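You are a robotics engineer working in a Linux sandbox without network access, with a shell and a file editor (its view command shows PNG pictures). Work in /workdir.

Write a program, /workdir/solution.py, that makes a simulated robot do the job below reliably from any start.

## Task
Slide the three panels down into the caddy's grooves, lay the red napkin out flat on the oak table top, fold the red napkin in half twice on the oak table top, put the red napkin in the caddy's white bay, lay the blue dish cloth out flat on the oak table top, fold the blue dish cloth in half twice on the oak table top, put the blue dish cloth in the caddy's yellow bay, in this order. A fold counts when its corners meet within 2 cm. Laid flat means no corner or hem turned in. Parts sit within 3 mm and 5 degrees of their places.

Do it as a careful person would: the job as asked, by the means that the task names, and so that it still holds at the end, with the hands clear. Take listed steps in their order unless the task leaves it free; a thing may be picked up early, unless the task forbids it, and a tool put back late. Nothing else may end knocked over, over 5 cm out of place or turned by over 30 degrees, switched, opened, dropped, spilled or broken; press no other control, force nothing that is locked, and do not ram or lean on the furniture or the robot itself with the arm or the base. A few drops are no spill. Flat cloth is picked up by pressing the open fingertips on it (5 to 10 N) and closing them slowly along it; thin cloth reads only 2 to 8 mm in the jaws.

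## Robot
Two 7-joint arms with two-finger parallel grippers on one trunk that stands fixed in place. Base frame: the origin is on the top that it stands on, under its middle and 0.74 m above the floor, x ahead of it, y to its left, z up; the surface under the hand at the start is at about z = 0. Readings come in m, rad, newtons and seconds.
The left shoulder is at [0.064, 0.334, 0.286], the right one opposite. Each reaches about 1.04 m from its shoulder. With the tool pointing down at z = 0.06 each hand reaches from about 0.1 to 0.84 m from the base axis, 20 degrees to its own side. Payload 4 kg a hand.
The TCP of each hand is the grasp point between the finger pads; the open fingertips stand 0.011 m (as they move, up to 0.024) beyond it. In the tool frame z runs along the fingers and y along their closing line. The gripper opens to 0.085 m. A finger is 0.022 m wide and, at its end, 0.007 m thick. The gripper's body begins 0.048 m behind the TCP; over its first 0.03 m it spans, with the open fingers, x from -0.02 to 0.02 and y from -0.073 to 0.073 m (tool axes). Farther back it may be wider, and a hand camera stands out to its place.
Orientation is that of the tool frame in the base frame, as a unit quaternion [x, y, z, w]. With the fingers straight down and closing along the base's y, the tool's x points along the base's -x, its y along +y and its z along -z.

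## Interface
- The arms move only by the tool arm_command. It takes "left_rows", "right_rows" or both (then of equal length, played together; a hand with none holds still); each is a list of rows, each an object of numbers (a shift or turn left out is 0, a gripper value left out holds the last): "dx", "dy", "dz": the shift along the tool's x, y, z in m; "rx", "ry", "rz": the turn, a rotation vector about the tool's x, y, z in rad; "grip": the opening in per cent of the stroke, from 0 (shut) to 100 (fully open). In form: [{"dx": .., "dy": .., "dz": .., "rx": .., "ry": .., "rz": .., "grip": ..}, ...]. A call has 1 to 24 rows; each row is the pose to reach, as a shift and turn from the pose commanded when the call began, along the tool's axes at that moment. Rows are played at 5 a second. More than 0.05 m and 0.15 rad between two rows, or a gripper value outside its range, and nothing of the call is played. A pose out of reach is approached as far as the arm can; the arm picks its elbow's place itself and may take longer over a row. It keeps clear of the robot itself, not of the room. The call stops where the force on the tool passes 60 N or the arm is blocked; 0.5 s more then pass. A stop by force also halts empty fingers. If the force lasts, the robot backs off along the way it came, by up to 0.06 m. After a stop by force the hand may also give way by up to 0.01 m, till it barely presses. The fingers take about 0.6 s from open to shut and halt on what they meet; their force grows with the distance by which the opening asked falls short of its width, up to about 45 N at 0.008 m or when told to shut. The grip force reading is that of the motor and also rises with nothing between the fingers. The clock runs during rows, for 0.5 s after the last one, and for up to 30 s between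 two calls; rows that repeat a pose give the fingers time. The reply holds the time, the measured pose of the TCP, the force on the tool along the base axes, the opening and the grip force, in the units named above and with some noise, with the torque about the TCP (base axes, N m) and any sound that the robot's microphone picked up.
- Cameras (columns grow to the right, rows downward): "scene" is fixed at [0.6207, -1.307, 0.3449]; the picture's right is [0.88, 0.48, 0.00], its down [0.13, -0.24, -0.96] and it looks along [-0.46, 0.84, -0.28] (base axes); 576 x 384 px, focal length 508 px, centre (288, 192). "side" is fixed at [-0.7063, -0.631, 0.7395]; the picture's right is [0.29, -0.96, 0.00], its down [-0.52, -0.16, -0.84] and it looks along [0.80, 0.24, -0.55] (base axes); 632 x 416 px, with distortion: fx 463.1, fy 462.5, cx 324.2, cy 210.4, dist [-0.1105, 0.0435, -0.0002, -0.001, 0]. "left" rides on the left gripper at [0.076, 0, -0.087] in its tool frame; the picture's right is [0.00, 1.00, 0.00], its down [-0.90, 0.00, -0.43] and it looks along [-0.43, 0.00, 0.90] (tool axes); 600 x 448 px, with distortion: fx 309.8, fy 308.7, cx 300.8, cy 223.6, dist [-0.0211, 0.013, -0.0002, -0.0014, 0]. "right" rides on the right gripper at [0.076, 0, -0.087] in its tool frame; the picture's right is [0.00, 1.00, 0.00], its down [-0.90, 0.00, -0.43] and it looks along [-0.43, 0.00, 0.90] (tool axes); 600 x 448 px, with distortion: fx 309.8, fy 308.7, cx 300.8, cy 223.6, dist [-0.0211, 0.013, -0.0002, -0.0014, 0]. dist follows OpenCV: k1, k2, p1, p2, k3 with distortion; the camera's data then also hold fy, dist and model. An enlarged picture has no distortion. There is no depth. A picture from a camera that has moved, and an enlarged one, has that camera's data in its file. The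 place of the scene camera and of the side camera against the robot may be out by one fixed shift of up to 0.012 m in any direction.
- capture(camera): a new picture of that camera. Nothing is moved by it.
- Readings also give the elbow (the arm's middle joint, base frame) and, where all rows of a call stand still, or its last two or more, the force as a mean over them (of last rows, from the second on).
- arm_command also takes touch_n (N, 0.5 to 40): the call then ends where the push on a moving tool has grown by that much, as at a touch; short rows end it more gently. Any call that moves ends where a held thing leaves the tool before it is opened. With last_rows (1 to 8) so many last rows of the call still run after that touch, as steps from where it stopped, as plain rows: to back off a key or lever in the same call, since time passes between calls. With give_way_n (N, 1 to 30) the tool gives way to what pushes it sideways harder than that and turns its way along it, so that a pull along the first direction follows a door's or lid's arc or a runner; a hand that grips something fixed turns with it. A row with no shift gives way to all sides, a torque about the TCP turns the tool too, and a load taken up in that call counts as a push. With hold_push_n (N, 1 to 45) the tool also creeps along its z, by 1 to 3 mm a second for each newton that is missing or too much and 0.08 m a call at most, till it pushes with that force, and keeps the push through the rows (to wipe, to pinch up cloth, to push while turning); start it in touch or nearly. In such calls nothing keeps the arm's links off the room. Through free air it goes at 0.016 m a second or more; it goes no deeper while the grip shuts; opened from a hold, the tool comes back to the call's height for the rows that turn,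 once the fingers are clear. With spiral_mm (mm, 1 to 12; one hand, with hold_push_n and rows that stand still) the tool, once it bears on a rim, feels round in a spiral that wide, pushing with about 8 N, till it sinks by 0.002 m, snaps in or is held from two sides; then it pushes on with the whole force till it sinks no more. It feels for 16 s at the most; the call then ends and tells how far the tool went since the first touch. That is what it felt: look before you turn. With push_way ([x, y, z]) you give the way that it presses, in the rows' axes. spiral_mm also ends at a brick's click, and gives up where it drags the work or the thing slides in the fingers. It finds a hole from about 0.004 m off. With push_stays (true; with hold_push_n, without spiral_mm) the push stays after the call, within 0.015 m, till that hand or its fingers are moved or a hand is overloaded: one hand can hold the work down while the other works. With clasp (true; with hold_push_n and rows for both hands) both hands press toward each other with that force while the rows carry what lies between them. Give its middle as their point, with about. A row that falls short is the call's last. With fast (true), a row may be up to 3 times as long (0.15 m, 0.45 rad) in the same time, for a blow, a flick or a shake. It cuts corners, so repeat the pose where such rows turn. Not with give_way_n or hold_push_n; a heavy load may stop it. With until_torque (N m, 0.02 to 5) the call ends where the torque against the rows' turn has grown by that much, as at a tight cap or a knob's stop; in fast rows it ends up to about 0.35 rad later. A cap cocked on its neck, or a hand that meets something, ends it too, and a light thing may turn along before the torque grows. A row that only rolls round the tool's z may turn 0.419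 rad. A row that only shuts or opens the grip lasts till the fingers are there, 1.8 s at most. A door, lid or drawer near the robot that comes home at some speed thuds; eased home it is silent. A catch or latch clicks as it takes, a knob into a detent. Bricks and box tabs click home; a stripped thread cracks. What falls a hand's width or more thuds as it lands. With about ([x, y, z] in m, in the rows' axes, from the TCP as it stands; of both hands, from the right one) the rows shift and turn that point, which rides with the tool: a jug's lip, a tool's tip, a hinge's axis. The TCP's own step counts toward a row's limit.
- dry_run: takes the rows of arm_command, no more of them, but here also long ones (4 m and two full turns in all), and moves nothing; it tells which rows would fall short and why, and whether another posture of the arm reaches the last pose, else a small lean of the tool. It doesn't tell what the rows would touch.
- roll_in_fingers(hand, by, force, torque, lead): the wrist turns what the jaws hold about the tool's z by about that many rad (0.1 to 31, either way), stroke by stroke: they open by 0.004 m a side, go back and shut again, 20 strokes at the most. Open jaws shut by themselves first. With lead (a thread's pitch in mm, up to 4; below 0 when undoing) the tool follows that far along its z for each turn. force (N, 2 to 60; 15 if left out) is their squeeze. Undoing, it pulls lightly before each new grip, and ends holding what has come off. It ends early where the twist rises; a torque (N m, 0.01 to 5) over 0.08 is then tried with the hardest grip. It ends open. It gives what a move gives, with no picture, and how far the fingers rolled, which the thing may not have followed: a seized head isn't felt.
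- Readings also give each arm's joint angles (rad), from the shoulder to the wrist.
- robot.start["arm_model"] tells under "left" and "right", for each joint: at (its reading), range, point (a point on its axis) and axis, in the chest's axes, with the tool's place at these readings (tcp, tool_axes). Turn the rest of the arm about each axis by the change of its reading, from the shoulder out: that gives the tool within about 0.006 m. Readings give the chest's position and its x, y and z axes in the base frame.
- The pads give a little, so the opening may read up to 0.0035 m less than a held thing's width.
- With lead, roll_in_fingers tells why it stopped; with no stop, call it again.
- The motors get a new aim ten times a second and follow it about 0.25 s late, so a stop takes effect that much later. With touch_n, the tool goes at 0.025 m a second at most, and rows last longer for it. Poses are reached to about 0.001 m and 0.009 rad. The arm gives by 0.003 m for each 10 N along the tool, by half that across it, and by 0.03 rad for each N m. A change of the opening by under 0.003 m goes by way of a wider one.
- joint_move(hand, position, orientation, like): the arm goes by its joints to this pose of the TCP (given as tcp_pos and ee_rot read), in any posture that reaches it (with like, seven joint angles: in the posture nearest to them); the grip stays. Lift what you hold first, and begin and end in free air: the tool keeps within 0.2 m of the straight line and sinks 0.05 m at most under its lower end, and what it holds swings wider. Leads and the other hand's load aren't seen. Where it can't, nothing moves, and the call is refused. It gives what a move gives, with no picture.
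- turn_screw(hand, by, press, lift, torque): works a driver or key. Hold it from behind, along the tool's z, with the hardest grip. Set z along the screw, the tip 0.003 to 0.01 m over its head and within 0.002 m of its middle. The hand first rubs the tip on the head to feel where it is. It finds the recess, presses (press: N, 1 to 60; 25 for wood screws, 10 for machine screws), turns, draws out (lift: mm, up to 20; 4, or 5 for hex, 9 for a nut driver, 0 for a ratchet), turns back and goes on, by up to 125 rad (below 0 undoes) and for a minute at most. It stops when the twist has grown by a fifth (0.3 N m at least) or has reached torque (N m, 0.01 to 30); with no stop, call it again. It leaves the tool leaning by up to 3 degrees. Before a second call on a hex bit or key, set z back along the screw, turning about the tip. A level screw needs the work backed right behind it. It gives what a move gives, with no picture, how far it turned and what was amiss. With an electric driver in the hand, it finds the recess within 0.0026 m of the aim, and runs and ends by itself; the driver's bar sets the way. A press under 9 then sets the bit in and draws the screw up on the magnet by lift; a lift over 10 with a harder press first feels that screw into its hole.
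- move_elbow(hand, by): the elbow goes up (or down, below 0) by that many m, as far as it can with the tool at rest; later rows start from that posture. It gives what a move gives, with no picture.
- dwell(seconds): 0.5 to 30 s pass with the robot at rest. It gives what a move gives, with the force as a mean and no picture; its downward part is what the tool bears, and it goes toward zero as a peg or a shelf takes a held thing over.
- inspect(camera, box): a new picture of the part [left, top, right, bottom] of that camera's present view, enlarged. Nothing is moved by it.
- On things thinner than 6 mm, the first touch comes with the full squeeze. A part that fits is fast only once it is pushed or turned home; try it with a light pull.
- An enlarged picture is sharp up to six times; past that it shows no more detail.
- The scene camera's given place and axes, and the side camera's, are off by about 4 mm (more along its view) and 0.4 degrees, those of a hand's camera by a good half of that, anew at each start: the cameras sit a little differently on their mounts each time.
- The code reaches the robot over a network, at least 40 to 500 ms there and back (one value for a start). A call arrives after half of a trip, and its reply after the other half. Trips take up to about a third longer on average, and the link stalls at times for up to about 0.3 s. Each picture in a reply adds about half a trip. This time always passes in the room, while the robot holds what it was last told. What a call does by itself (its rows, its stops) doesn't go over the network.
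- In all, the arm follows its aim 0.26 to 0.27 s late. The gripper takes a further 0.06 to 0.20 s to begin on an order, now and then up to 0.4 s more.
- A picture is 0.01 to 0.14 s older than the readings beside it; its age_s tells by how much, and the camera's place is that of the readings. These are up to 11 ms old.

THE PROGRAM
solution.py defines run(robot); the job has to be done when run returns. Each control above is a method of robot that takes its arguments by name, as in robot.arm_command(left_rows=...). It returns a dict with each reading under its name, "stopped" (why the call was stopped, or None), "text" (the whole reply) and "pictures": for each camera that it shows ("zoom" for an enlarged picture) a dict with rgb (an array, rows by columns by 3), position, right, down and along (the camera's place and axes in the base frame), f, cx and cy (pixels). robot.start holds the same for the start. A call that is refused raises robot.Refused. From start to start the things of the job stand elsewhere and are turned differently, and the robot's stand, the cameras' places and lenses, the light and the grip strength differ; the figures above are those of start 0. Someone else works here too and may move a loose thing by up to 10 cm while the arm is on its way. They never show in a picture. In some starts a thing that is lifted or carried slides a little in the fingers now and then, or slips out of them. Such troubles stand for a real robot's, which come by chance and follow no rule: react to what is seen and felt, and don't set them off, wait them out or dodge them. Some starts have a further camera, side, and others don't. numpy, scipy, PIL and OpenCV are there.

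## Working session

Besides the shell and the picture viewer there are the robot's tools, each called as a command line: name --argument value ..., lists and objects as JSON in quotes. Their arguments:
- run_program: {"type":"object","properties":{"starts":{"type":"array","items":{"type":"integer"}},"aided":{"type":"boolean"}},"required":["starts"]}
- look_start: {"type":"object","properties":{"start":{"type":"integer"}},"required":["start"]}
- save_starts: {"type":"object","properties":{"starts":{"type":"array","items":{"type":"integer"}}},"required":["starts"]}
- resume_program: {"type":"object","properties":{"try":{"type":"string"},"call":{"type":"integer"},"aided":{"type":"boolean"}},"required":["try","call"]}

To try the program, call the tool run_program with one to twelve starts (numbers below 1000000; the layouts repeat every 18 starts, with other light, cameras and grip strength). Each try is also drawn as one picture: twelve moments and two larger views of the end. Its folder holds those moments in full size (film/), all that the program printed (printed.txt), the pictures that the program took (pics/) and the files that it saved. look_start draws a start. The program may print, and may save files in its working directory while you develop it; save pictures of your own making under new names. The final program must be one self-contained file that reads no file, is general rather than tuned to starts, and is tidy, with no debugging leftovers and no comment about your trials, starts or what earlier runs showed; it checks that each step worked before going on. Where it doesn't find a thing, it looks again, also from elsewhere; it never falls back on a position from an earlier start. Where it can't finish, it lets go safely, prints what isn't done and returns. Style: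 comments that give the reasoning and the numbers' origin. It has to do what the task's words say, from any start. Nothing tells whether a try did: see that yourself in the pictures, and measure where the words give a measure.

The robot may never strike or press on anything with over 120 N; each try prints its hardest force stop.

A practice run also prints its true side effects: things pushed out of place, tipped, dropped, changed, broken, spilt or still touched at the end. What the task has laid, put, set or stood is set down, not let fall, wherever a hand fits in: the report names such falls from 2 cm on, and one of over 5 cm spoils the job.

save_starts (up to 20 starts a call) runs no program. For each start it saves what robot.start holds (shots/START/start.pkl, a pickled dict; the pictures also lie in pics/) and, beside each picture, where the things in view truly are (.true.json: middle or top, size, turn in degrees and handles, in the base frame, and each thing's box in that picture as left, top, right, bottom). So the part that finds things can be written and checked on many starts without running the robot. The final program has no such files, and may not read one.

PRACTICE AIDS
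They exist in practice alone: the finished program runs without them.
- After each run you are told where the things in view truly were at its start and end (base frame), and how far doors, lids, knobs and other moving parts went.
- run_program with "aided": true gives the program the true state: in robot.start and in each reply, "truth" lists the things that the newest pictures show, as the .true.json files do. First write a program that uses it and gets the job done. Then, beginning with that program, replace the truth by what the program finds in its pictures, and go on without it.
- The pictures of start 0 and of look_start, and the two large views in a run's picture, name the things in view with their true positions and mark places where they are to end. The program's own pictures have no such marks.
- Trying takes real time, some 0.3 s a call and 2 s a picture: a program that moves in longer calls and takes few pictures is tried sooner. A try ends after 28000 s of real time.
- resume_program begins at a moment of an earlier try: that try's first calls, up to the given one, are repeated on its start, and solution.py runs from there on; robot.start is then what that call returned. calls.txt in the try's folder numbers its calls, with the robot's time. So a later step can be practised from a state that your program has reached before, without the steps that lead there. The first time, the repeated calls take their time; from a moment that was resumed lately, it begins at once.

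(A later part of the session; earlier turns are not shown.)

```bash
cd /workdir && ls -la . src dev runs && wc -l src/*.py dev/*.py
```

```text
.:
total 112
drwxr-xr-x   8 agent agent  4096 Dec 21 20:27 .
drwxr-xr-x  22 root  root   4096 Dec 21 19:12 ..
drwxr-xr-x   3 agent agent  4096 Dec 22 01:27 dev
drwxr-xr-x   2 agent agent  4096 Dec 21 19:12 pics
drwxr-xr-x 126 agent agent  4096 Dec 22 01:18 runs
drwxr-xr-x  20 agent agent  4096 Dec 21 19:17 shots
-rw-r--r--   1 agent agent 71502 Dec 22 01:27 solution.py
drwxr-xr-x   2 agent agent  4096 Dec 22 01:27 src
drwxr-xr-x   3 agent agent  4096 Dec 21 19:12 start0

dev:
total 220
drwxr-xr-x 3 agent agent  4096 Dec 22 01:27 .
drwxr-xr-x 8 agent agent  4096 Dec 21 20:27 ..
-rw-r--r-- 1 agent agent  6526 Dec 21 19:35 base0.py
-rw-r--r-- 1 agent agent   814 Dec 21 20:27 build.py
-rw-r--r-- 1 agent agent 13906 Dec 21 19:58 cloth0.py
-rw-r--r-- 1 agent agent  1598 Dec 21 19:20 exp1.py
-rw-r--r-- 1 agent agent 14709 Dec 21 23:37 exp10.py
-rw-r--r-- 1 agent agent  3079 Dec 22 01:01 exp11.py
-rw-r--r-- 1 agent agent  4749 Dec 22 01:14 exp12.py
-rw-r--r-- 1 agent agent   957 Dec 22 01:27 exp13.py
-rw-r--r-- 1 agent agent  3646 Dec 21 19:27 exp2.py
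-rw-r--r-- 1 agent agent  1957 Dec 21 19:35 exp3.py
-rw-r--r-- 1 agent agent   730 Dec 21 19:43 exp4.py
-rw-r--r-- 1 agent agent  6161 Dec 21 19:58 exp5.py
-rw-r--r-- 1 agent agent  8099 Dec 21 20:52 exp6.py
-rw-r--r-- 1 agent agent  8843 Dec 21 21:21 exp7.py
-rw-r--r-- 1 agent agent  6702 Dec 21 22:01 exp8.py
-rw-r--r-- 1 agent agent  8441 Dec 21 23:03 exp9.py
-rw-r--r-- 1 agent agent   710 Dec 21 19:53 grid.py
-rw-r--r-- 1 agent agent  4955 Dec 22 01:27 hooks.py
-rw-r--r-- 1 agent agent   990 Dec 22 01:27 lib.py
-rw-r--r-- 1 agent agent  3098 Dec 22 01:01 mock.py
-rw-r--r-- 1 agent agent   876 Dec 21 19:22 sheet.py
-rw-r--r-- 1 agent agent   948 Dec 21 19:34 t1.py
-rw-r--r-- 1 agent agent   670 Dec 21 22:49 t10.py
-rw-r--r-- 1 agent agent   869 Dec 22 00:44 t11.py
-rw-r--r-- 1 agent agent  1341 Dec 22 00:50 t12.py
-rw-r--r-- 1 agent agent  1237 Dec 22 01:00 t13.py
-rw-r--r-- 1 agent agent  1787 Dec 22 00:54 t14.py
-rw-r--r-- 1 agent agent  1107 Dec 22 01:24 t15.py
-rw-r--r-- 1 agent agent   781 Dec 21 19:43 t2.py
-rw-r--r-- 1 agent agent   426 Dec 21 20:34 t3.py
-rw-r--r-- 1 agent agent   736 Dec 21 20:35 t4.py
-rw-r--r-- 1 agent agent   994 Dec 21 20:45 t5.py
-rw-r--r-- 1 agent agent   848 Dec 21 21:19 t6.py
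-rw-r--r-- 1 agent agent   760 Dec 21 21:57 t7.py
-rw-r--r-- 1 agent agent   447 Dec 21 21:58 t8.py
-rw-r--r-- 1 agent agent   733 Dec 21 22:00 t9.py
drwxr-xr-x 2 agent agent  4096 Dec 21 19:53 v

runs:
total 504
drwxr-xr-x 126 agent agent 4096 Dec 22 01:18 .
drwxr-xr-x   8 agent agent 4096 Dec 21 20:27 ..
drwxr-xr-x   4 agent agent 4096 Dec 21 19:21 002_start0
drwxr-xr-x   4 agent agent 4096 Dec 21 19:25 003_start0
drwxr-xr-x   4 agent agent 4096 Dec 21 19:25 003_start1
drwxr-xr-x   4 agent agent 4096 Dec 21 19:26 003_start2
drwxr-xr-x   4 agent agent 4096 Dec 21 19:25 003_start3
drwxr-xr-x   4 agent agent 4096 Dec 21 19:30 004_start0
drwxr-xr-x   4 agent agent 4096 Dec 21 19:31 004_start1
drwxr-xr-x   4 agent agent 4096 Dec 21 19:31 004_start12
drwxr-xr-x   4 agent agent 4096 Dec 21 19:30 004_start3
drwxr-xr-x   4 agent agent 4096 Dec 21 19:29 004_start7
drwxr-xr-x   4 agent agent 4096 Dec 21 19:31 004_start9
drwxr-xr-x   4 agent agent 4096 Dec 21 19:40 005_start12
drwxr-xr-x   4 agent agent 4096 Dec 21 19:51 006_start0
drwxr-xr-x   4 agent agent 4096 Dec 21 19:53 006_start1
drwxr-xr-x   4 agent agent 4096 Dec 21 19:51 006_start10
drwxr-xr-x   4 agent agent 4096 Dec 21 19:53 006_start11
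drwxr-xr-x   4 agent agent 4096 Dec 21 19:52 006_start12
drwxr-xr-x   4 agent agent 4096 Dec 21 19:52 006_start13
drwxr-xr-x   4 agent agent 4096 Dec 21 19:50 006_start2
drwxr-xr-x   4 agent agent 4096 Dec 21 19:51 006_start3
drwxr-xr-x   4 agent agent 4096 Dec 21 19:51 006_start4
drwxr-xr-x   4 agent agent 4096 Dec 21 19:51 006_start5
drwxr-xr-x   4 agent agent 4096 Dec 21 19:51 006_start6
drwxr-xr-x   4 agent agent 4096 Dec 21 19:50 006_start7
drwxr-xr-x   4 agent agent 4096 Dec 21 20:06 007_start0
drwxr-xr-x   4 agent agent 4096 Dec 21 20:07 007_start1
drwxr-xr-x   4 agent agent 4096 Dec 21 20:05 007_start10
drwxr-xr-x   4 agent agent 4096 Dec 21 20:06 007_start15
drwxr-xr-x   4 agent agent 4096 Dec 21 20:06 007_start2
drwxr-xr-x   4 agent agent 4096 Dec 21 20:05 007_start3
drwxr-xr-x   4 agent agent 4096 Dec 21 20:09 007_start4
drwxr-xr-x   4 agent agent 4096 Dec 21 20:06 007_start5
drwxr-xr-x   4 agent agent 4096 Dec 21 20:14 007_start6
drwxr-xr-x   4 agent agent 4096 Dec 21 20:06 007_start7
drwxr-xr-x   4 agent agent 4096 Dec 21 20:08 007_start8
drwxr-xr-x   4 agent agent 4096 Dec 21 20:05 007_start9
drwxr-xr-x   4 agent agent 4096 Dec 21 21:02 008_start0
drwxr-xr-x   4 agent agent 4096 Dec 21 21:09 008_start1
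drwxr-xr-x   4 agent agent 4096 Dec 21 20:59 008_start10
drwxr-xr-x   4 agent agent 4096 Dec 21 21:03 008_start11
drwxr-xr-x   4 agent agent 4096 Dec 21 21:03 008_start2
drwxr-xr-x   4 agent agent 4096 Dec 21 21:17 008_start3
drwxr-xr-x   4 agent agent 4096 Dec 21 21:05 008_start4
drwxr-xr-x   4 agent agent 4096 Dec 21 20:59 008_start5
drwxr-xr-x   4 agent agent 4096 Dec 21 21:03 008_start6
drwxr-xr-x   4 agent agent 4096 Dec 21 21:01 008_start7
drwxr-xr-x   4 agent agent 4096 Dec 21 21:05 008_start8
drwxr-xr-x   4 agent agent 4096 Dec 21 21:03 008_start9
drwxr-xr-x   4 agent agent 4096 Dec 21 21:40 009_start0
drwxr-xr-x   4 agent agent 4096 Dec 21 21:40 009_start1
drwxr-xr-x   4 agent agent 4096 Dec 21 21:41 009_start10
drwxr-xr-x   4 agent agent 4096 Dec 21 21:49 009_start11
drwxr-xr-x   4 agent agent 4096 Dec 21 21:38 009_start2
drwxr-xr-x   4 agent agent 4096 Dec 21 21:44 009_start3
drwxr-xr-x   4 agent agent 4096 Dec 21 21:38 009_start4
drwxr-xr-x   4 agent agent 4096 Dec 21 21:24 009_start5
drwxr-xr-x   4 agent agent 4096 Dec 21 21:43 009_start6
drwxr-xr-x   4 agent agent 4096 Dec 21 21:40 009_start7
drwxr-xr-x   4 agent agent 4096 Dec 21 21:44 009_start8
drwxr-xr-x   4 agent agent 4096 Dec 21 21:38 009_start9
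drwxr-xr-x   4 agent agent 4096 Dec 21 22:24 010_start0
drwxr-xr-x   4 agent agent 4096 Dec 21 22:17 010_start1
drwxr-xr-x   4 agent agent 4096 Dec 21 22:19 010_start10
drwxr-xr-x   4 agent agent 4096 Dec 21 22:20 010_start12
drwxr-xr-x   4 agent agent 4096 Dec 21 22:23 010_start2
drwxr-xr-x   4 agent agent 4096 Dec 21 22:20 010_start3
drwxr-xr-x   4 agent agent 4096 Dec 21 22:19 010_start4
drwxr-xr-x   4 agent agent 4096 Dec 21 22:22 010_start5
drwxr-xr-x   4 agent agent 4096 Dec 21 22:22 010_start6
drwxr-xr-x   4 agent agent 4096 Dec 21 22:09 010_start7
drwxr-xr-x   4 agent agent 4096 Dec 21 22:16 010_start8
drwxr-xr-x   4 agent agent 4096 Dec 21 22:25 010_start9
drwxr-xr-x   4 agent agent 4096 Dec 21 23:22 011_start0
drwxr-xr-x   4 agent agent 4096 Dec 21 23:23 011_start1
drwxr-xr-x   4 agent agent 4096 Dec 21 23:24 011_start10
drwxr-xr-x   4 agent agent 4096 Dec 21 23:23 011_start12
drwxr-xr-x   4 agent agent 4096 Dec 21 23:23 011_start2
drwxr-xr-x   4 agent agent 4096 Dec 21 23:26 011_start3
drwxr-xr-x   4 agent agent 4096 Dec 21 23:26 011_start4
drwxr-xr-x   4 agent agent 4096 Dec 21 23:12 011_start5
drwxr-xr-x   4 agent agent 4096 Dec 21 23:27 011_start6
drwxr-xr-x   4 agent agent 4096 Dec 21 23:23 011_start7
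drwxr-xr-x   4 agent agent 4096 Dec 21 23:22 011_start8
drwxr-xr-x   4 agent agent 4096 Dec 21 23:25 011_start9
drwxr-xr-x   4 agent agent 4096 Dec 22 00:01 012_start0
drwxr-xr-x   4 agent agent 4096 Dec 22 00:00 012_start1
drwxr-xr-x   4 agent agent 4096 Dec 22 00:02 012_start10
drwxr-xr-x   4 agent agent 4096 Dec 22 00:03 012_start11
drwxr-xr-x   4 agent agent 4096 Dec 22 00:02 012_start2
drwxr-xr-x   4 agent agent 4096 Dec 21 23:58 012_start3
drwxr-xr-x   4 agent agent 4096 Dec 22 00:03 012_start4
drwxr-xr-x   4 agent agent 4096 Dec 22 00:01 012_start5
drwxr-xr-x   4 agent agent 4096 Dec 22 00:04 012_start6
drwxr-xr-x   4 agent agent 4096 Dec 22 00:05 012_start7
drwxr-xr-x   4 agent agent 4096 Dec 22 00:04 012_start8
drwxr-xr-x   4 agent agent 4096 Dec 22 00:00 012_start9
drwxr-xr-x   4 agent agent 4096 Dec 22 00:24 013_start12
drwxr-xr-x   4 agent agent 4096 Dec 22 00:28 013_start13
drwxr-xr-x   4 agent agent 4096 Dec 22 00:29 013_start14
drwxr-xr-x   4 agent agent 4096 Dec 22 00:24 013_start15
drwxr-xr-x   4 agent agent 4096 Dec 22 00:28 013_start16
drwxr-xr-x   4 agent agent 4096 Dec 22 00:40 013_start17
drwxr-xr-x   4 agent agent 4096 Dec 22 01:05 014_start18
drwxr-xr-x   4 agent agent 4096 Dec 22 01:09 014_start19
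drwxr-xr-x   4 agent agent 4096 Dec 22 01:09 014_start20
drwxr-xr-x   4 agent agent 4096 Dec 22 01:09 014_start21
drwxr-xr-x   4 agent agent 4096 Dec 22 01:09 014_start22
drwxr-xr-x   4 agent agent 4096 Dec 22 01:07 014_start23
drwxr-xr-x   4 agent agent 4096 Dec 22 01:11 014_start24
drwxr-xr-x   4 agent agent 4096 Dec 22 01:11 014_start25
drwxr-xr-x   4 agent agent 4096 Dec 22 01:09 014_start26
drwxr-xr-x   4 agent agent 4096 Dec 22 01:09 014_start33
drwxr-xr-x   4 agent agent 4096 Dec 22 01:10 014_start34
drwxr-xr-x   4 agent agent 4096 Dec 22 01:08 014_start35
drwxr-xr-x   4 agent agent 4096 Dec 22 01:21 015_start36
drwxr-xr-x   4 agent agent 4096 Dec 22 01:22 015_start37
drwxr-xr-x   4 agent agent 4096 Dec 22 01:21 015_start38
drwxr-xr-x   4 agent agent 4096 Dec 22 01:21 015_start39
drwxr-xr-x   4 agent agent 4096 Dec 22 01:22 015_start40
drwxr-xr-x   4 agent agent 4096 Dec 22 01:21 015_start41
drwxr-xr-x   4 agent agent 4096 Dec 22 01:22 015_start42
drwxr-xr-x   4 agent agent 4096 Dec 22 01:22 015_start43
drwxr-xr-x   4 agent agent 4096 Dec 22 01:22 015_start44
drwxr-xr-x   4 agent agent 4096 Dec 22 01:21 015_start45

src:
total 80
drwxr-xr-x 2 agent agent  4096 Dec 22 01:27 .
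drwxr-xr-x 8 agent agent  4096 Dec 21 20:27 ..
-rw-r--r-- 1 agent agent 14059 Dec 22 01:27 a_core.py
-rw-r--r-- 1 agent agent 10046 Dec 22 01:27 b_see.py
-rw-r--r-- 1 agent agent 12243 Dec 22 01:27 c_caddy.py
-rw-r--r-- 1 agent agent 17841 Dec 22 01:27 d_panels.py
-rw-r--r-- 1 agent agent 11186 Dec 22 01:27 e_cloth.py
   301 src/a_core.py
   180 src/b_see.py
   222 src/c_caddy.py
   306 src/d_panels.py
   190 src/e_cloth.py
   126 dev/base0.py
    19 dev/build.py
   253 dev/cloth0.py
    27 dev/exp1.py
   199 dev/exp10.py
    32 dev/exp11.py
    55 dev/exp12.py
    16 dev/exp13.py
    64 dev/exp2.py
    29 dev/exp3.py
    15 dev/exp4.py
   104 dev/exp5.py
   120 dev/exp6.py
   131 dev/exp7.py
   105 dev/exp8.py
   129 dev/exp9.py
    13 dev/grid.py
    66 dev/hooks.py
    17 dev/lib.py
    42 dev/mock.py
    17 dev/sheet.py
    14 dev/t1.py
    13 dev/t10.py
    14 dev/t11.py
    26 dev/t12.py
    17 dev/t13.py
    32 dev/t14.py
    19 dev/t15.py
    10 dev/t2.py
     9 dev/t3.py
    14 dev/t4.py
    17 dev/t5.py
    13 dev/t6.py
    16 dev/t7.py
     7 dev/t8.py
    13 dev/t9.py
  3012 total
```

```bash
cd /workdir && cat src/a_core.py
```

```text
import cv2
import numpy as np
from scipy.optimize import least_squares, minimize
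from scipy.spatial.transform import Rotation

# ---------------------------------------------------------------------------------------------
# Geometry. Metres, radians and newtons, in the base frame.
# ---------------------------------------------------------------------------------------------

HANDS = ('left', 'right')
OTHER = {'left': 'right', 'right': 'left'}
SIDE = {'left': 1, 'right': -1}
BASE = {'left': np.array([0.06, 0.33]), 'right': np.array([0.06, -0.33])}    # the arms' first axes
SHOULDER_Z, UPPER_ARM, FOREARM, HAND = 0.286, 0.42, 0.314, 0.31              # from the arm model
CAMERA = np.array([0.076, 0.0, -0.087])      # the hand camera in the tool frame
TIP = 0.025                                  # TCP height at which half-shut fingertips touch the table
STROKE = 0.085
EMPTY = 0.0005                               # shut jaws read up to 0.3 mm, one layer of cloth 0.7 mm
WALL_X = 0.70                                # a wall stands behind the table's far edge
CRUISE = 0.17                                # TCP height that clears everything on the table
UPRIGHT = np.zeros(2)
X, Y = np.array([1.0, 0.0]), np.array([0.0, 1.0])
WORK = np.array([0.41, 0.0])                 # the middle of the free oak that both hands reach


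class Trouble(Exception):
    """A move did not go as planned; the step that asked for it lets go and looks again."""


class GiveUp(Exception):
    """A step has used up its attempts."""


def unit(v):
    v = np.asarray(v, float)
    return v / (np.linalg.norm(v) + 1e-12)


def norm(v):
    return float(np.linalg.norm(v))


def perp(v):
    return np.array([-v[1], v[0]])


def heading(v):
    return float(np.arctan2(v[1], v[0]))


def direction(angle):
    return np.array([np.cos(angle), np.sin(angle)])


def wrap(angle, period=2 * np.pi):
    return (angle + period / 2) % period - period / 2


def turned(v, angle):
    return np.cos(angle) * np.asarray(v) + np.sin(angle) * perp(v)


def at(xy, z):
    return np.array([xy[0], xy[1], z], float)


class Pose:
    """A hand's pose: TCP, yaw, lean and jaw opening (None holds the last one).

    At yaw 0 the jaws close along y and the camera is on the -x side. The lean is a level vector
    that points the way the wrist is tipped; its length is the angle from the vertical."""

    def __init__(self, p, yaw, lean=UPRIGHT, gap=None):
        self.p, self.yaw, self.lean, self.gap = np.array(p, float), yaw, np.array(lean, float), gap

    @property
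    def R(self):
        tip = Rotation.from_rotvec(at(perp(self.lean), 0)) * Rotation.from_rotvec([0, 0, self.yaw])
        return tip.as_matrix() @ np.diag([-1.0, 1.0, -1.0])

    @classmethod
    def from_axes(cls, p, R, gap=None):
        pose = cls(p, 0.0, unit(-R[:2, 2]) * np.arccos(np.clip(-R[2, 2], -1, 1)), gap)
        return pose.but(yaw=-Rotation.from_matrix(pose.R.T @ R).as_rotvec()[2])

    def but(self, xy=None, z=None, shift=(0, 0), rise=0.0, **changes):
        p = at(self.p if xy is None else xy, self.p[2] if z is None else z) + at(shift, rise)
        return Pose(**{'p': p, 'yaw': self.yaw, 'lean': self.lean, 'gap': self.gap, **changes})

    def toward(self, other, f):
        return Pose(self.p + f * (other.p - self.p), self.yaw + f * (other.yaw - self.yaw),
                    self.lean + f * (other.lean - self.lean), other.gap)


def finger_length(gap):
    """How far the fingertips stand beyond the TCP: they swing on 57 mm links, back by 13 mm when open."""
    return 0.0245 - 0.057 * (1 - np.sqrt(1 - (gap / 0.114 - 0.09) ** 2))


def fingertips(xy, height, yaw, lean=UPRIGHT, gap=None):
    """The pose that puts the fingertips over xy, that high above the table."""
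    pose = Pose(at(xy, height), yaw, lean, gap)
    return pose.but(p=pose.p - finger_length(gap or 0.0) * pose.R[:, 2])


def wrist(pose):
    return pose.p - HAND * pose.R[:, 2]


def yaw_range(hand, pose):
    """The last joint has one turn of travel, which ends where the camera faces the arm's base."""
    bearing = heading(wrist(pose)[:2] - BASE[hand])
    return bearing + 0.17, bearing + 2 * np.pi - 0.17


def reachable(hand, pose, slack=0.0):
    """The elbow's range keeps the wrist 0.25 to 0.72 m from the shoulder; 1 cm is kept in hand."""
    low, high = yaw_range(hand, pose)
    far = max(wrist(pose)[0] + 0.06, (pose.p + pose.R @ CAMERA)[0] + 0.04)
    span = norm(wrist(pose) - at(BASE[hand], SHOULDER_Z))
    return 0.26 < span < 0.71 and low - slack <= pose.yaw <= high + slack and far < WALL_X


def yaws_for(hand, xy, closing, lean=UPRIGHT, z=TIP):
    """The yaws at which the hand can stand at xy with its jaws closing along the given line."""
    yaws = heading(closing) + np.pi / 2 + np.pi * np.arange(-3, 4)
    return [yaw for yaw in yaws if reachable(hand, Pose(at(xy, z), yaw, lean))]


# Spheres (x, y, z, radius; tool frame) round fingers, knuckles, wrist and camera housing.
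HAND_BALLS = np.array([
    [0, 0.03, -0.005, 0.02], [0, -0.03, -0.005, 0.02], [0, 0.047, -0.06, 0.027], [0, -0.047, -0.06, 0.027],
    [0, 0, -0.1, 0.045], [0, 0, -0.15, 0.047], [0, 0, -0.2, 0.047], [0, 0, -0.25, 0.047], [0, 0, -0.31, 0.06],
    [0.078, 0, -0.095, 0.04], [0.055, 0.028, -0.165, 0.027], [0.055, -0.028, -0.165, 0.027]])


def arm_balls(hand, pose):
    """Spheres along a whole arm, with the elbow up as the arm carries it."""
    shoulder, w = at(BASE[hand], SHOULDER_Z), wrist(pose)
    span, u = norm(w - shoulder), unit(w - shoulder)
    along = np.clip((UPPER_ARM ** 2 - FOREARM ** 2 + span ** 2) / (2 * span), -UPPER_ARM, UPPER_ARM)
    elbow = shoulder + along * u + np.sqrt(UPPER_ARM ** 2 - along ** 2) * unit([0, 0, 1] - u[2] * u)
    t = np.linspace(0, 1, 7)[1:, None]
    centres = np.vstack([pose.p + HAND_BALLS[:, :3] @ pose.R.T, w + (elbow - w) * t, elbow + (shoulder - elbow) * t])
    return centres, np.r_[HAND_BALLS[:, 3], [0.048] * 12]


def clearance(poses):
    """The least distance between the two arms. The robot's own guard leaves out the hand cameras."""
    (a, ra), (b, rb) = (arm_balls(hand, poses[hand]) for hand in HANDS)
    return (np.linalg.norm(a[:, None] - b[None], axis=2) - ra[:, None] - rb[None]).min()


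# ---------------------------------------------------------------------------------------------
# Moving the arms
# ---------------------------------------------------------------------------------------------

PARKED = {'left': Pose([0.38, 0.38, 0.3], 1.25 * np.pi, gap=STROKE),
          'right': Pose([0.40, -0.38, 0.3], 0.75 * np.pi, gap=STROKE)}


class Arms:
    """Turns waypoints in the base frame into arm_command rows and keeps the latest readings."""

    def __init__(self, robot):
        self.robot, self.reading = robot, robot.start
        self.camera_error, self.oak = {}, {}

    def call(self, control, **arguments):
        try:
            reply = getattr(self.robot, control)(**arguments)
        except self.robot.Refused as refusal:
            raise Trouble('%s refused: %s' % (control, refusal))
        if 'left_tcp_pos' in reply:
            self.reading = reply
        dev_call(self, control, reply)  #DEV
        return reply

    def width(self, hand):
        return self.reading[hand + '_gripper_width']

    def force(self, hand):
        return np.array(self.reading.get(hand + '_mean force', self.reading[hand + '_ft_force']), float)

    def frame(self, hand):
        return np.array(self.reading[hand + '_tcp_pos'], float), Rotation.from_quat(self.reading[hand + '_ee_rot']).as_matrix()

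    def pose(self, hand):
        pose = Pose.from_axes(*self.frame(hand))
        # The last joint's reading tells which of the yaws a full turn apart this one is.
        rough = heading(wrist(pose)[:2] - BASE[hand]) + np.pi - SIDE[hand] * self.reading[hand + '_joint angles'][6]
        return pose.but(yaw=rough + wrap(pose.yaw - rough))

    def poses(self):
        return {hand: self.pose(hand) for hand in HANDS}

    @staticmethod
    def rows_between(start, ways, step):
        """Cuts waypoints (a pose or a list for each hand) into rows within the 0.05 m, 0.15 rad limit."""
        ways = {hand: way if isinstance(way, list) else [way] for hand, way in ways.items()}
        rows, now = [], start
        for k in range(max(map(len, ways.values()))):
            goal = {hand: way[min(k, len(way) - 1)] for hand, way in ways.items()}
            count = max(max(norm(g.p - now[h].p) / step, np.hypot(g.yaw - now[h].yaw, norm(g.lean - now[h].lean)) / 0.13)
                        for h, g in goal.items())
            count = max(1, int(np.ceil(count)))
            rows += [{h: now[h].toward(g, i / count) for h, g in goal.items()} for i in range(1, count + 1)]
            now = goal
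        return rows

    @staticmethod
    def keeps_apart(start, rows, room):
        """True if the arms stay that far apart, or at least come no nearer than they start."""
        room = min(room, clearance(start) - 0.003)
        return all(clearance({**start, **row}) >= room for row in rows)

    def move(self, ways, step=0.04, **options):
        """Plays the waypoints at `step` metres a row (5 rows a second). Returns True if a touch ended it."""
        rows = self.rows_between(self.poses(), ways, step)
        if not self.keeps_apart(self.poses(), rows, 0.005):
            raise Trouble('the arms would meet')
        while rows:
            part = rows[:int(np.ceil(len(rows) / np.ceil(len(rows) / 24)))]
            holding = [hand for hand in HANDS if EMPTY < self.width(hand) < 0.03]
            commands = {hand + '_rows': [self.row(hand, row[hand]) for row in part] for hand in ways}
            stopped = self.call('arm_command', **commands, **options)['stopped']
            off = [max(norm(self.pose(hand).p - row[hand].p) for hand in ways) for row in part]
            if stopped and 'as much as was asked' in stopped:
                return True
            if stopped and 'left the tool' in stopped and all(self.width(hand) > EMPTY for hand in holding):
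                rows = rows[int(np.argmin(off)) + 1:]    # a loop of cloth has only slid down to one layer
            elif stopped or (off[-1] > 0.015 and 'hold_push_n' not in options):
                raise Trouble(stopped or 'a hand fell short')
            else:
                rows = rows[len(part):]
        return False

    def row(self, hand, pose):
        p, R = self.frame(hand)
        values = np.r_[R.T @ (pose.p - p), Rotation.from_matrix(R.T @ pose.R).as_rotvec()]
        row = dict(zip(('dx', 'dy', 'dz', 'rx', 'ry', 'rz'), map(float, values)))
        if pose.gap is not None:
            row['grip'] = float(np.clip(100 * pose.gap / STROKE, 0, 100))
        return row

    def travel(self, goals):
        """Takes the hands up, across and to their goals, in the first order that keeps the arms apart."""
        now = self.poses()
        up = {h: now[h].but(z=max(now[h].p[2], CRUISE)) for h in HANDS}
        over = {h: g.but(z=max(g.p[2], CRUISE)) for h, g in goals.items()}
        over = {**up, **over}
        aside = {h: PARKED[h].but(yaw=up[h].yaw, gap=None) for h in HANDS}
        swung = {h: PARKED[h].but(yaw=over[h].yaw, gap=None) for h in HANDS}
        plans = [[over]]
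        for first in HANDS:
            second = OTHER[first]
            plans.append([{first: over[first], second: up[second]}, over])
            plans.append([{first: up[first], second: aside[second]}, {first: over[first], second: swung[second]}, over])
        plans += [[aside, swung, {first: over[first], OTHER[first]: swung[OTHER[first]]}, over] for first in HANDS]
        ends = [{**over, **goals}] if any(g.p[2] < CRUISE for g in goals.values()) else []
        lift = [up] if any(now[h].p[2] < CRUISE - 0.005 for h in HANDS) else []
        room = min(0.03, clearance({**over, **goals}) - 0.003)
        options = []
        for plan in plans:
            ways = {h: [stage[h] for stage in lift + plan + ends] for h in HANDS}
            rows = self.rows_between(now, ways, 0.045)
            if self.keeps_apart(now, rows, room):
                options.append((len(rows), ways))
                if plan is plans[0]:
                    break
        if not options and clearance(now) < 0.04:
            away = 0.03 * unit((now['left'].p - now['right'].p)[:2])
            self.move({h: now[h].but(shift=SIDE[h] * away, rise=0.02) for h in HANDS}, step=0.02)
            return self.travel(goals)
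        if not options:
            raise Trouble('no way past the other arm')
        self.move(min(options, key=lambda option: option[0])[1], step=0.045)

    def picture(self, camera, box=None):
        if box is None:
            picture = self.call('capture', camera=camera)['pictures'][camera]
        else:
            picture = self.call('inspect', camera=camera, box=[int(v) for v in box])['pictures']['zoom']
        # A camera's first picture is a wide one; a later close-up may show too little oak to go by.
        oak = self.oak.setdefault(camera, oak_tints(picture['rgb']))
        return corrected({**picture, 'oak': oak}, self.camera_error.get(camera, np.zeros(6)))

    def look_down(self, hand, xy, height, yaw):
        """A picture from above xy, or as near to there as the arm gets. The frame's upper part is clear of the fingers."""
        pose = Pose(at(xy, height), yaw, 0.2 * direction(yaw), STROKE)
        pose = pose.but(p=pose.p - pose.R @ CAMERA)
        for _ in range(30):
            if not reachable(hand, pose):
                pose = pose.but(shift=0.01 * unit(PARKED[hand].p[:2] - pose.p[:2]), yaw=np.clip(pose.yaw, *yaw_range(hand, pose)))
        self.travel({hand: pose, OTHER[hand]: PARKED[OTHER[hand]]})
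        self.move({hand: pose})      # one row at rest, so that picture and readings agree
        return self.picture(hand, [122, 0, 478, 266])

    def bear(self, hand, way, push):
        """Plays the waypoints while the tool keeps up that push straight down."""
        self.move({hand: way}, hold_push_n=push, push_way=(-self.frame(hand)[1][2]).tolist())
```

```bash
cd /workdir && cat src/c_caddy.py
```

```text
# ---------------------------------------------------------------------------------------------
# Seeing the caddy and the panels. Their sizes were measured in pictures from above.
# ---------------------------------------------------------------------------------------------

RIM, FLOOR = 0.04, 0.008         # heights of the caddy's walls and of its floor
PITCH = 0.195                    # from groove to groove
POST = 0.013                     # from a groove's middle to the bay's coloured floor
BEAM = 0.1057                    # half the caddy's width
LONG, THICK, TALL = 0.196, 0.009, 0.065      # a panel; its top is level over 80 mm and slopes to 40 mm at the ends
PANEL_CORNERS = np.array([[side * x, y, z - TALL / 2] for x, z in ((LONG / 2, 0), (LONG / 2, 0.04), (0.04, TALL))
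                          for side in (-1, 1) for y in (-THICK / 2, THICK / 2)])
STAND = 0.01                     # height of the panels' feet in their stand


def green_mask(picture):
    rg, gb, light = tints(picture['rgb'], picture['oak'])
    return (rg < -0.33) & (gb > -0.27) & (gb < 0.3) & (light < 2.1)


def corrected(picture, error):
    """The picture's camera, shifted along and turned about its own axes."""
    axes = np.stack([picture[name] for name in ('right', 'down', 'along')], 1)
    right, down, along = (axes @ Rotation.from_rotvec(error[3:]).as_matrix()).T
    return {**picture, 'position': picture['position'] + axes @ error[:3], 'right': right, 'down': down, 'along': along}


def green_ends(picture, pixels, outward, reach):
    """How many pixels outward of each given one the green ends. NaN where no such edge is in reach."""
    steps = np.arange(-reach - 3, reach + 3.1, 0.5)
    uv = (pixels[:, None] + steps[:, None] * outward[:, None]).astype(np.float32)
    green, rgb = (cv2.remap(image.astype(np.float32), uv[..., 0], uv[..., 1], cv2.INTER_LINEAR, borderValue=(np.nan,) * 3)
                  for image in (green_mask(picture), picture['rgb']))
    drops = np.stack([green[:, i - 6:i].mean(1) - green[:, i + 1:i + 7].mean(1) for i in range(6, len(steps) - 6)], 1)
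    best = np.argmax(np.nan_to_num(drops) - 0.1 * np.abs(steps[6:-6]) / reach, 1)
    rows = np.arange(len(best))
    # Across the edge one colour blends into the other; the shares add up to its place within a pixel.
    blend = rgb[rows[:, None], best[:, None] + np.arange(1, 12)]
    change = blend[:, :1] - blend[:, -1:]
    share = ((blend - blend[:, -1:]) * change).sum(2) / ((change ** 2).sum(2) + 1)
    place = steps[best + 1] + 0.5 * (np.clip(share, 0, 1).sum(1) - 0.5)
    return np.where(drops[rows, best] > 0.6, place, np.nan)


class Body:
    """A green thing of known shape that stands at xy, with its length along `yaw`."""

    def __init__(self, xy, yaw):
        self.xy, self.yaw, self.match = np.array(xy, float), yaw, 0.0

    @property
    def along(self):
        return direction(self.yaw)

    def placed(self, points):
        points = np.asarray(points, float)
        level = self.xy + points[..., :1] * self.along + points[..., 1:2] * perp(self.along)
        return np.concatenate([level, points[..., 2:]], -1)

    def solids(self):
        """The corners of each of its blocks, in the base frame."""
        return [self.placed([[x, y, z] for x in xs for y in ys for z in (0, top)]) for xs, ys, top in self.blocks]

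    def height(self, xy):
        """Its height at these places, with a margin of 1.5 mm round each block."""
        x, y = (xy - self.xy) @ self.along, (xy - self.xy) @ perp(self.along)
        return np.max([top * (np.abs(x - np.mean(xs)) < np.ptp(xs) / 2 + 0.0015) * (np.abs(y - np.mean(ys)) < np.ptp(ys) / 2 + 0.0015)
                       for xs, ys, top in self.blocks], 0)

    def edge_points(self, picture, reach):
        """Points along the edges (own frame), where the picture shows them, the normals there, and the share found."""
        points, pixels, normals = [], [], []
        for a, b, inside in self.edges(picture):
            line = np.linspace(a, b, max(4, int(norm(np.subtract(a, b)) / 0.005)) + 2)[1:-1]
            uv = project(picture, self.placed(line))
            normal = perp(unit(uv[-1] - uv[0]))
            normal *= np.sign(normal @ (uv[0] - project(picture, self.placed(inside))))
            points, pixels, normals = points + list(line), pixels + list(uv), normals + [normal] * len(line)
        points, pixels, normals = np.array(points), np.array(pixels), np.array(normals)
        shift = green_ends(picture, pixels, normals, reach)
        shown = ((pixels > 6) & (pixels < np.array(picture['rgb'].shape[1::-1]) - 7)).all(1)
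        found = shown & np.isfinite(shift)
        return points[found], (pixels + shift[:, None] * normals)[found], normals[found], found.sum() / max(shown.sum(), 20)

    def fit(self, pictures, calibrate=False):
        """Moves the body till its edges lie on the pictures'. Returns the camera's error, if asked to find it."""
        error = np.zeros(6)
        for reach in (20, 8, 3):
            views = [self.edge_points(corrected(picture, error), reach) for picture in pictures]
            self.match = min(view[3] for view in views)
            if self.match < 0.1:
                break
            first = np.r_[self.xy, self.yaw, np.zeros(6 * calibrate)]
            # What the edges leave open stays as it was. The camera's mount is good to 3 mm and 0.3 degrees.
            spread = np.r_[0.03, 0.03, 0.2, [0.003] * 3, [0.005] * 3][:len(first)]

            def misfit(step):
                values = first + step * spread
                self.xy, self.yaw, error[:len(values) - 3] = values[:2], values[2], values[3:]
                off = np.concatenate([((project(corrected(picture, error), self.placed(points)) - pixels) * normals).sum(1)
                                      for picture, (points, pixels, normals, _) in zip(pictures, views)])
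                return np.r_[np.arcsinh(off / 0.5), 2 * step]      # arcsinh tames the false edges
            misfit(least_squares(misfit, np.zeros(len(first))).x)
        return error


class Caddy(Body):
    """Its length runs from the white bay to the yellow one."""

    # Blocks (x range, y range, top): the sills, the walls and the posts are green; the last is the floor.
    blocks = ([((x - POST, x + POST), (-BEAM, BEAM), FLOOR) for x in (-PITCH, 0, PITCH)]
              + [((-PITCH, PITCH), (side * 0.096, side * BEAM), RIM) for side in (-1, 1)]
              + [((x - POST, x + POST), (side * 0.085, side * BEAM), RIM) for x in (-PITCH, 0, PITCH) for side in (-1, 1)]
              + [((-PITCH, PITCH), (-BEAM, BEAM), FLOOR)])

    @classmethod
    def find(cls, picture, xy):
        view = TopView(picture, xy, 0.4, FLOOR, 0.002)
        rg, gb, light = tints(view.rgb, picture['oak'])
        bordered = cv2.dilate(opened(view.redrawn(green_mask(picture)), 1), disc(3)) > 0
        middles = []
        for floor in ((gb < -0.27) & (gb > -0.6) & (light > 1.6), (gb > 0.35) & (rg < 0.1)):
            count, labels, stats, centres = cv2.connectedComponentsWithStats(opened(floor & view.seen, 2))
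            bays = [i for i in range(1, count) if stats[i, 4] * view.scale ** 2 > 0.012 and bordered[labels == i].sum() > 50]
            if not bays:
                return None
            middles.append(view.place(centres[max(bays, key=lambda i: stats[i, 4])]))
        return cls(np.mean(middles, 0), heading(middles[1] - middles[0])) if abs(norm(middles[1] - middles[0]) - PITCH) < 0.05 else None

    def edges(self, picture):
        """The walls' outer rims against the oak, and the green sills against the bays' floors."""
        rims = [([-0.2, y, RIM], [0.2, y, RIM], [0, 0, RIM]) for y in (-BEAM, BEAM)]
        sills = [([x + side * POST, -0.065, FLOOR], [x + side * POST, 0.065, FLOOR], [x, 0, FLOOR])
                 for x, side in ((-PITCH, 1), (0, -1), (0, 1), (PITCH, -1))]
        return rims + sills

    def groove(self, index):
        return self.xy + index * PITCH * self.along

    def bay(self, colour):
        return self.groove(-0.5 if colour == 'red' else 0.5)


class Panel(Body):
    """A panel standing on its long edge, with its foot at the given height."""

    def __init__(self, xy, yaw, foot=STAND):
        super().__init__(xy, yaw)
        self.foot, self.corners = foot, PANEL_CORNERS + [0, 0, foot + TALL / 2]
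        self.blocks = [((-LONG / 2, LONG / 2), (-THICK / 2, THICK / 2), foot + TALL)]

    def edges(self, picture):
        """The upper part of the outline; the stand's rails hide the foot."""
        ring = self.corners[cv2.convexHull(project(picture, self.placed(self.corners)).astype(np.float32), returnPoints=False)[:, 0]]
        middle = self.corners.mean(0)
        return [(a, b, middle) for a, b in zip(ring, np.roll(ring, 1, 0)) if min(a[2], b[2]) > self.foot + 0.01]

    def solids(self):
        return [self.placed(self.corners)]


class Stand(Body):
    """The wooden stand: a plate with a pair of rails for each of its three slots, 46 mm apart."""

    blocks = [((-0.1, 0.1), (-0.07, 0.07), STAND)] + [((-0.075, 0.075), (y - 0.013, y + 0.013), 0.024) for y in (-0.046, 0, 0.046)]


def shadow(picture, solids):
    """The mask that convex solids cover in a picture."""
    mask = np.zeros(picture['rgb'].shape[:2], np.uint8)
    for corners in solids:
        cv2.fillConvexPoly(mask, cv2.convexHull((16 * project(picture, corners)).astype(np.int32)), 1, shift=4)
    return mask


def other_green(picture, solids):
    """The green in a picture that the known solids do not account for."""
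    return green_mask(picture) & (cv2.dilate(shadow(picture, solids), disc(3)) == 0)


def green_patches(picture, xy, solids, z):
    """Middle, length (a vector), width and area of each patch of other green near xy, taken to be at height z."""
    view = TopView(picture, xy, 0.35, z)
    patches = []
    for contour in cv2.findContours(opened(view.redrawn(other_green(picture, solids)), 2), cv2.RETR_EXTERNAL, cv2.CHAIN_APPROX_SIMPLE)[0]:
        box = view.place(cv2.boxPoints(cv2.minAreaRect(contour)))
        width, length = sorted((box[1] - box[0], box[2] - box[1]), key=norm)
        patches.append((box.mean(0), length, norm(width), cv2.contourArea(contour) * view.scale ** 2))
    return sorted(patches, key=lambda patch: -patch[3])


def fit_fallen(pictures, solids, xy, yaw):
    """Middle and axes (length, thickness, foot to top) of a panel that lies anyhow near xy.

    It takes the pose whose outline covers the most of the other green, and the least of what is
    not green, in all pictures. Returns also the share of that green which it covers."""
    worth = [other_green(picture, solids) - 0.7 * ~green_mask(picture) for picture in pictures]
    sums = [np.pad(np.cumsum(image, 1), ((0, 0), (1, 0))).astype(np.float32) for image in worth]
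    steps = (np.arange(24) + 0.5)[:, None, None] / 24

    def pose(v):
        return at(xy, 0.025) + 0.01 * v[:3], Rotation.from_euler('ZYX', [yaw + 0.1 * v[3], 0.1 * v[4], 0.3 * v[5]]).as_matrix()

    def cost(v):
        middle, axes = pose(v)
        corners = middle + PANEL_CORNERS @ axes.T
        total = 0.0
        for picture, running in zip(pictures, sums):      # the sum over a polygon, from running sums along its outline
            ring = cv2.convexHull(project(picture, corners).astype(np.float32))[:, 0]
            sides = np.roll(ring, -1, 0) - ring
            uv = (ring + steps * sides + [0.5, 0]).astype(np.float32)
            total += cv2.remap(running, uv, None, cv2.INTER_LINEAR, borderMode=cv2.BORDER_REPLICATE).mean(0) @ sides[:, 1]
        return 3e5 * max(0.0, -corners[:, 2].min()) - total

    def search(v, rounds):
        simplex = np.vstack([v, v + np.eye(6)])
        return minimize(cost, v, method='Nelder-Mead', options={'initial_simplex': simplex, 'maxfev': rounds, 'xatol': 0.02, 'fatol': 2})

    tries = [search(np.array([x, 0, 0.5, 0, 0, roll / 0.3]), 250) for roll in np.arange(8) * np.pi / 4 for x in (0,)]
    for _ in range(2):
        tries = [search(result.x, 350) for result in sorted(tries, key=lambda result: result.fun)[:3]]
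    best = min(tries, key=lambda result: result.fun)
    return pose(best.x) + (-best.fun / max(1, sum((image > 0).sum() for image in worth)),)
```

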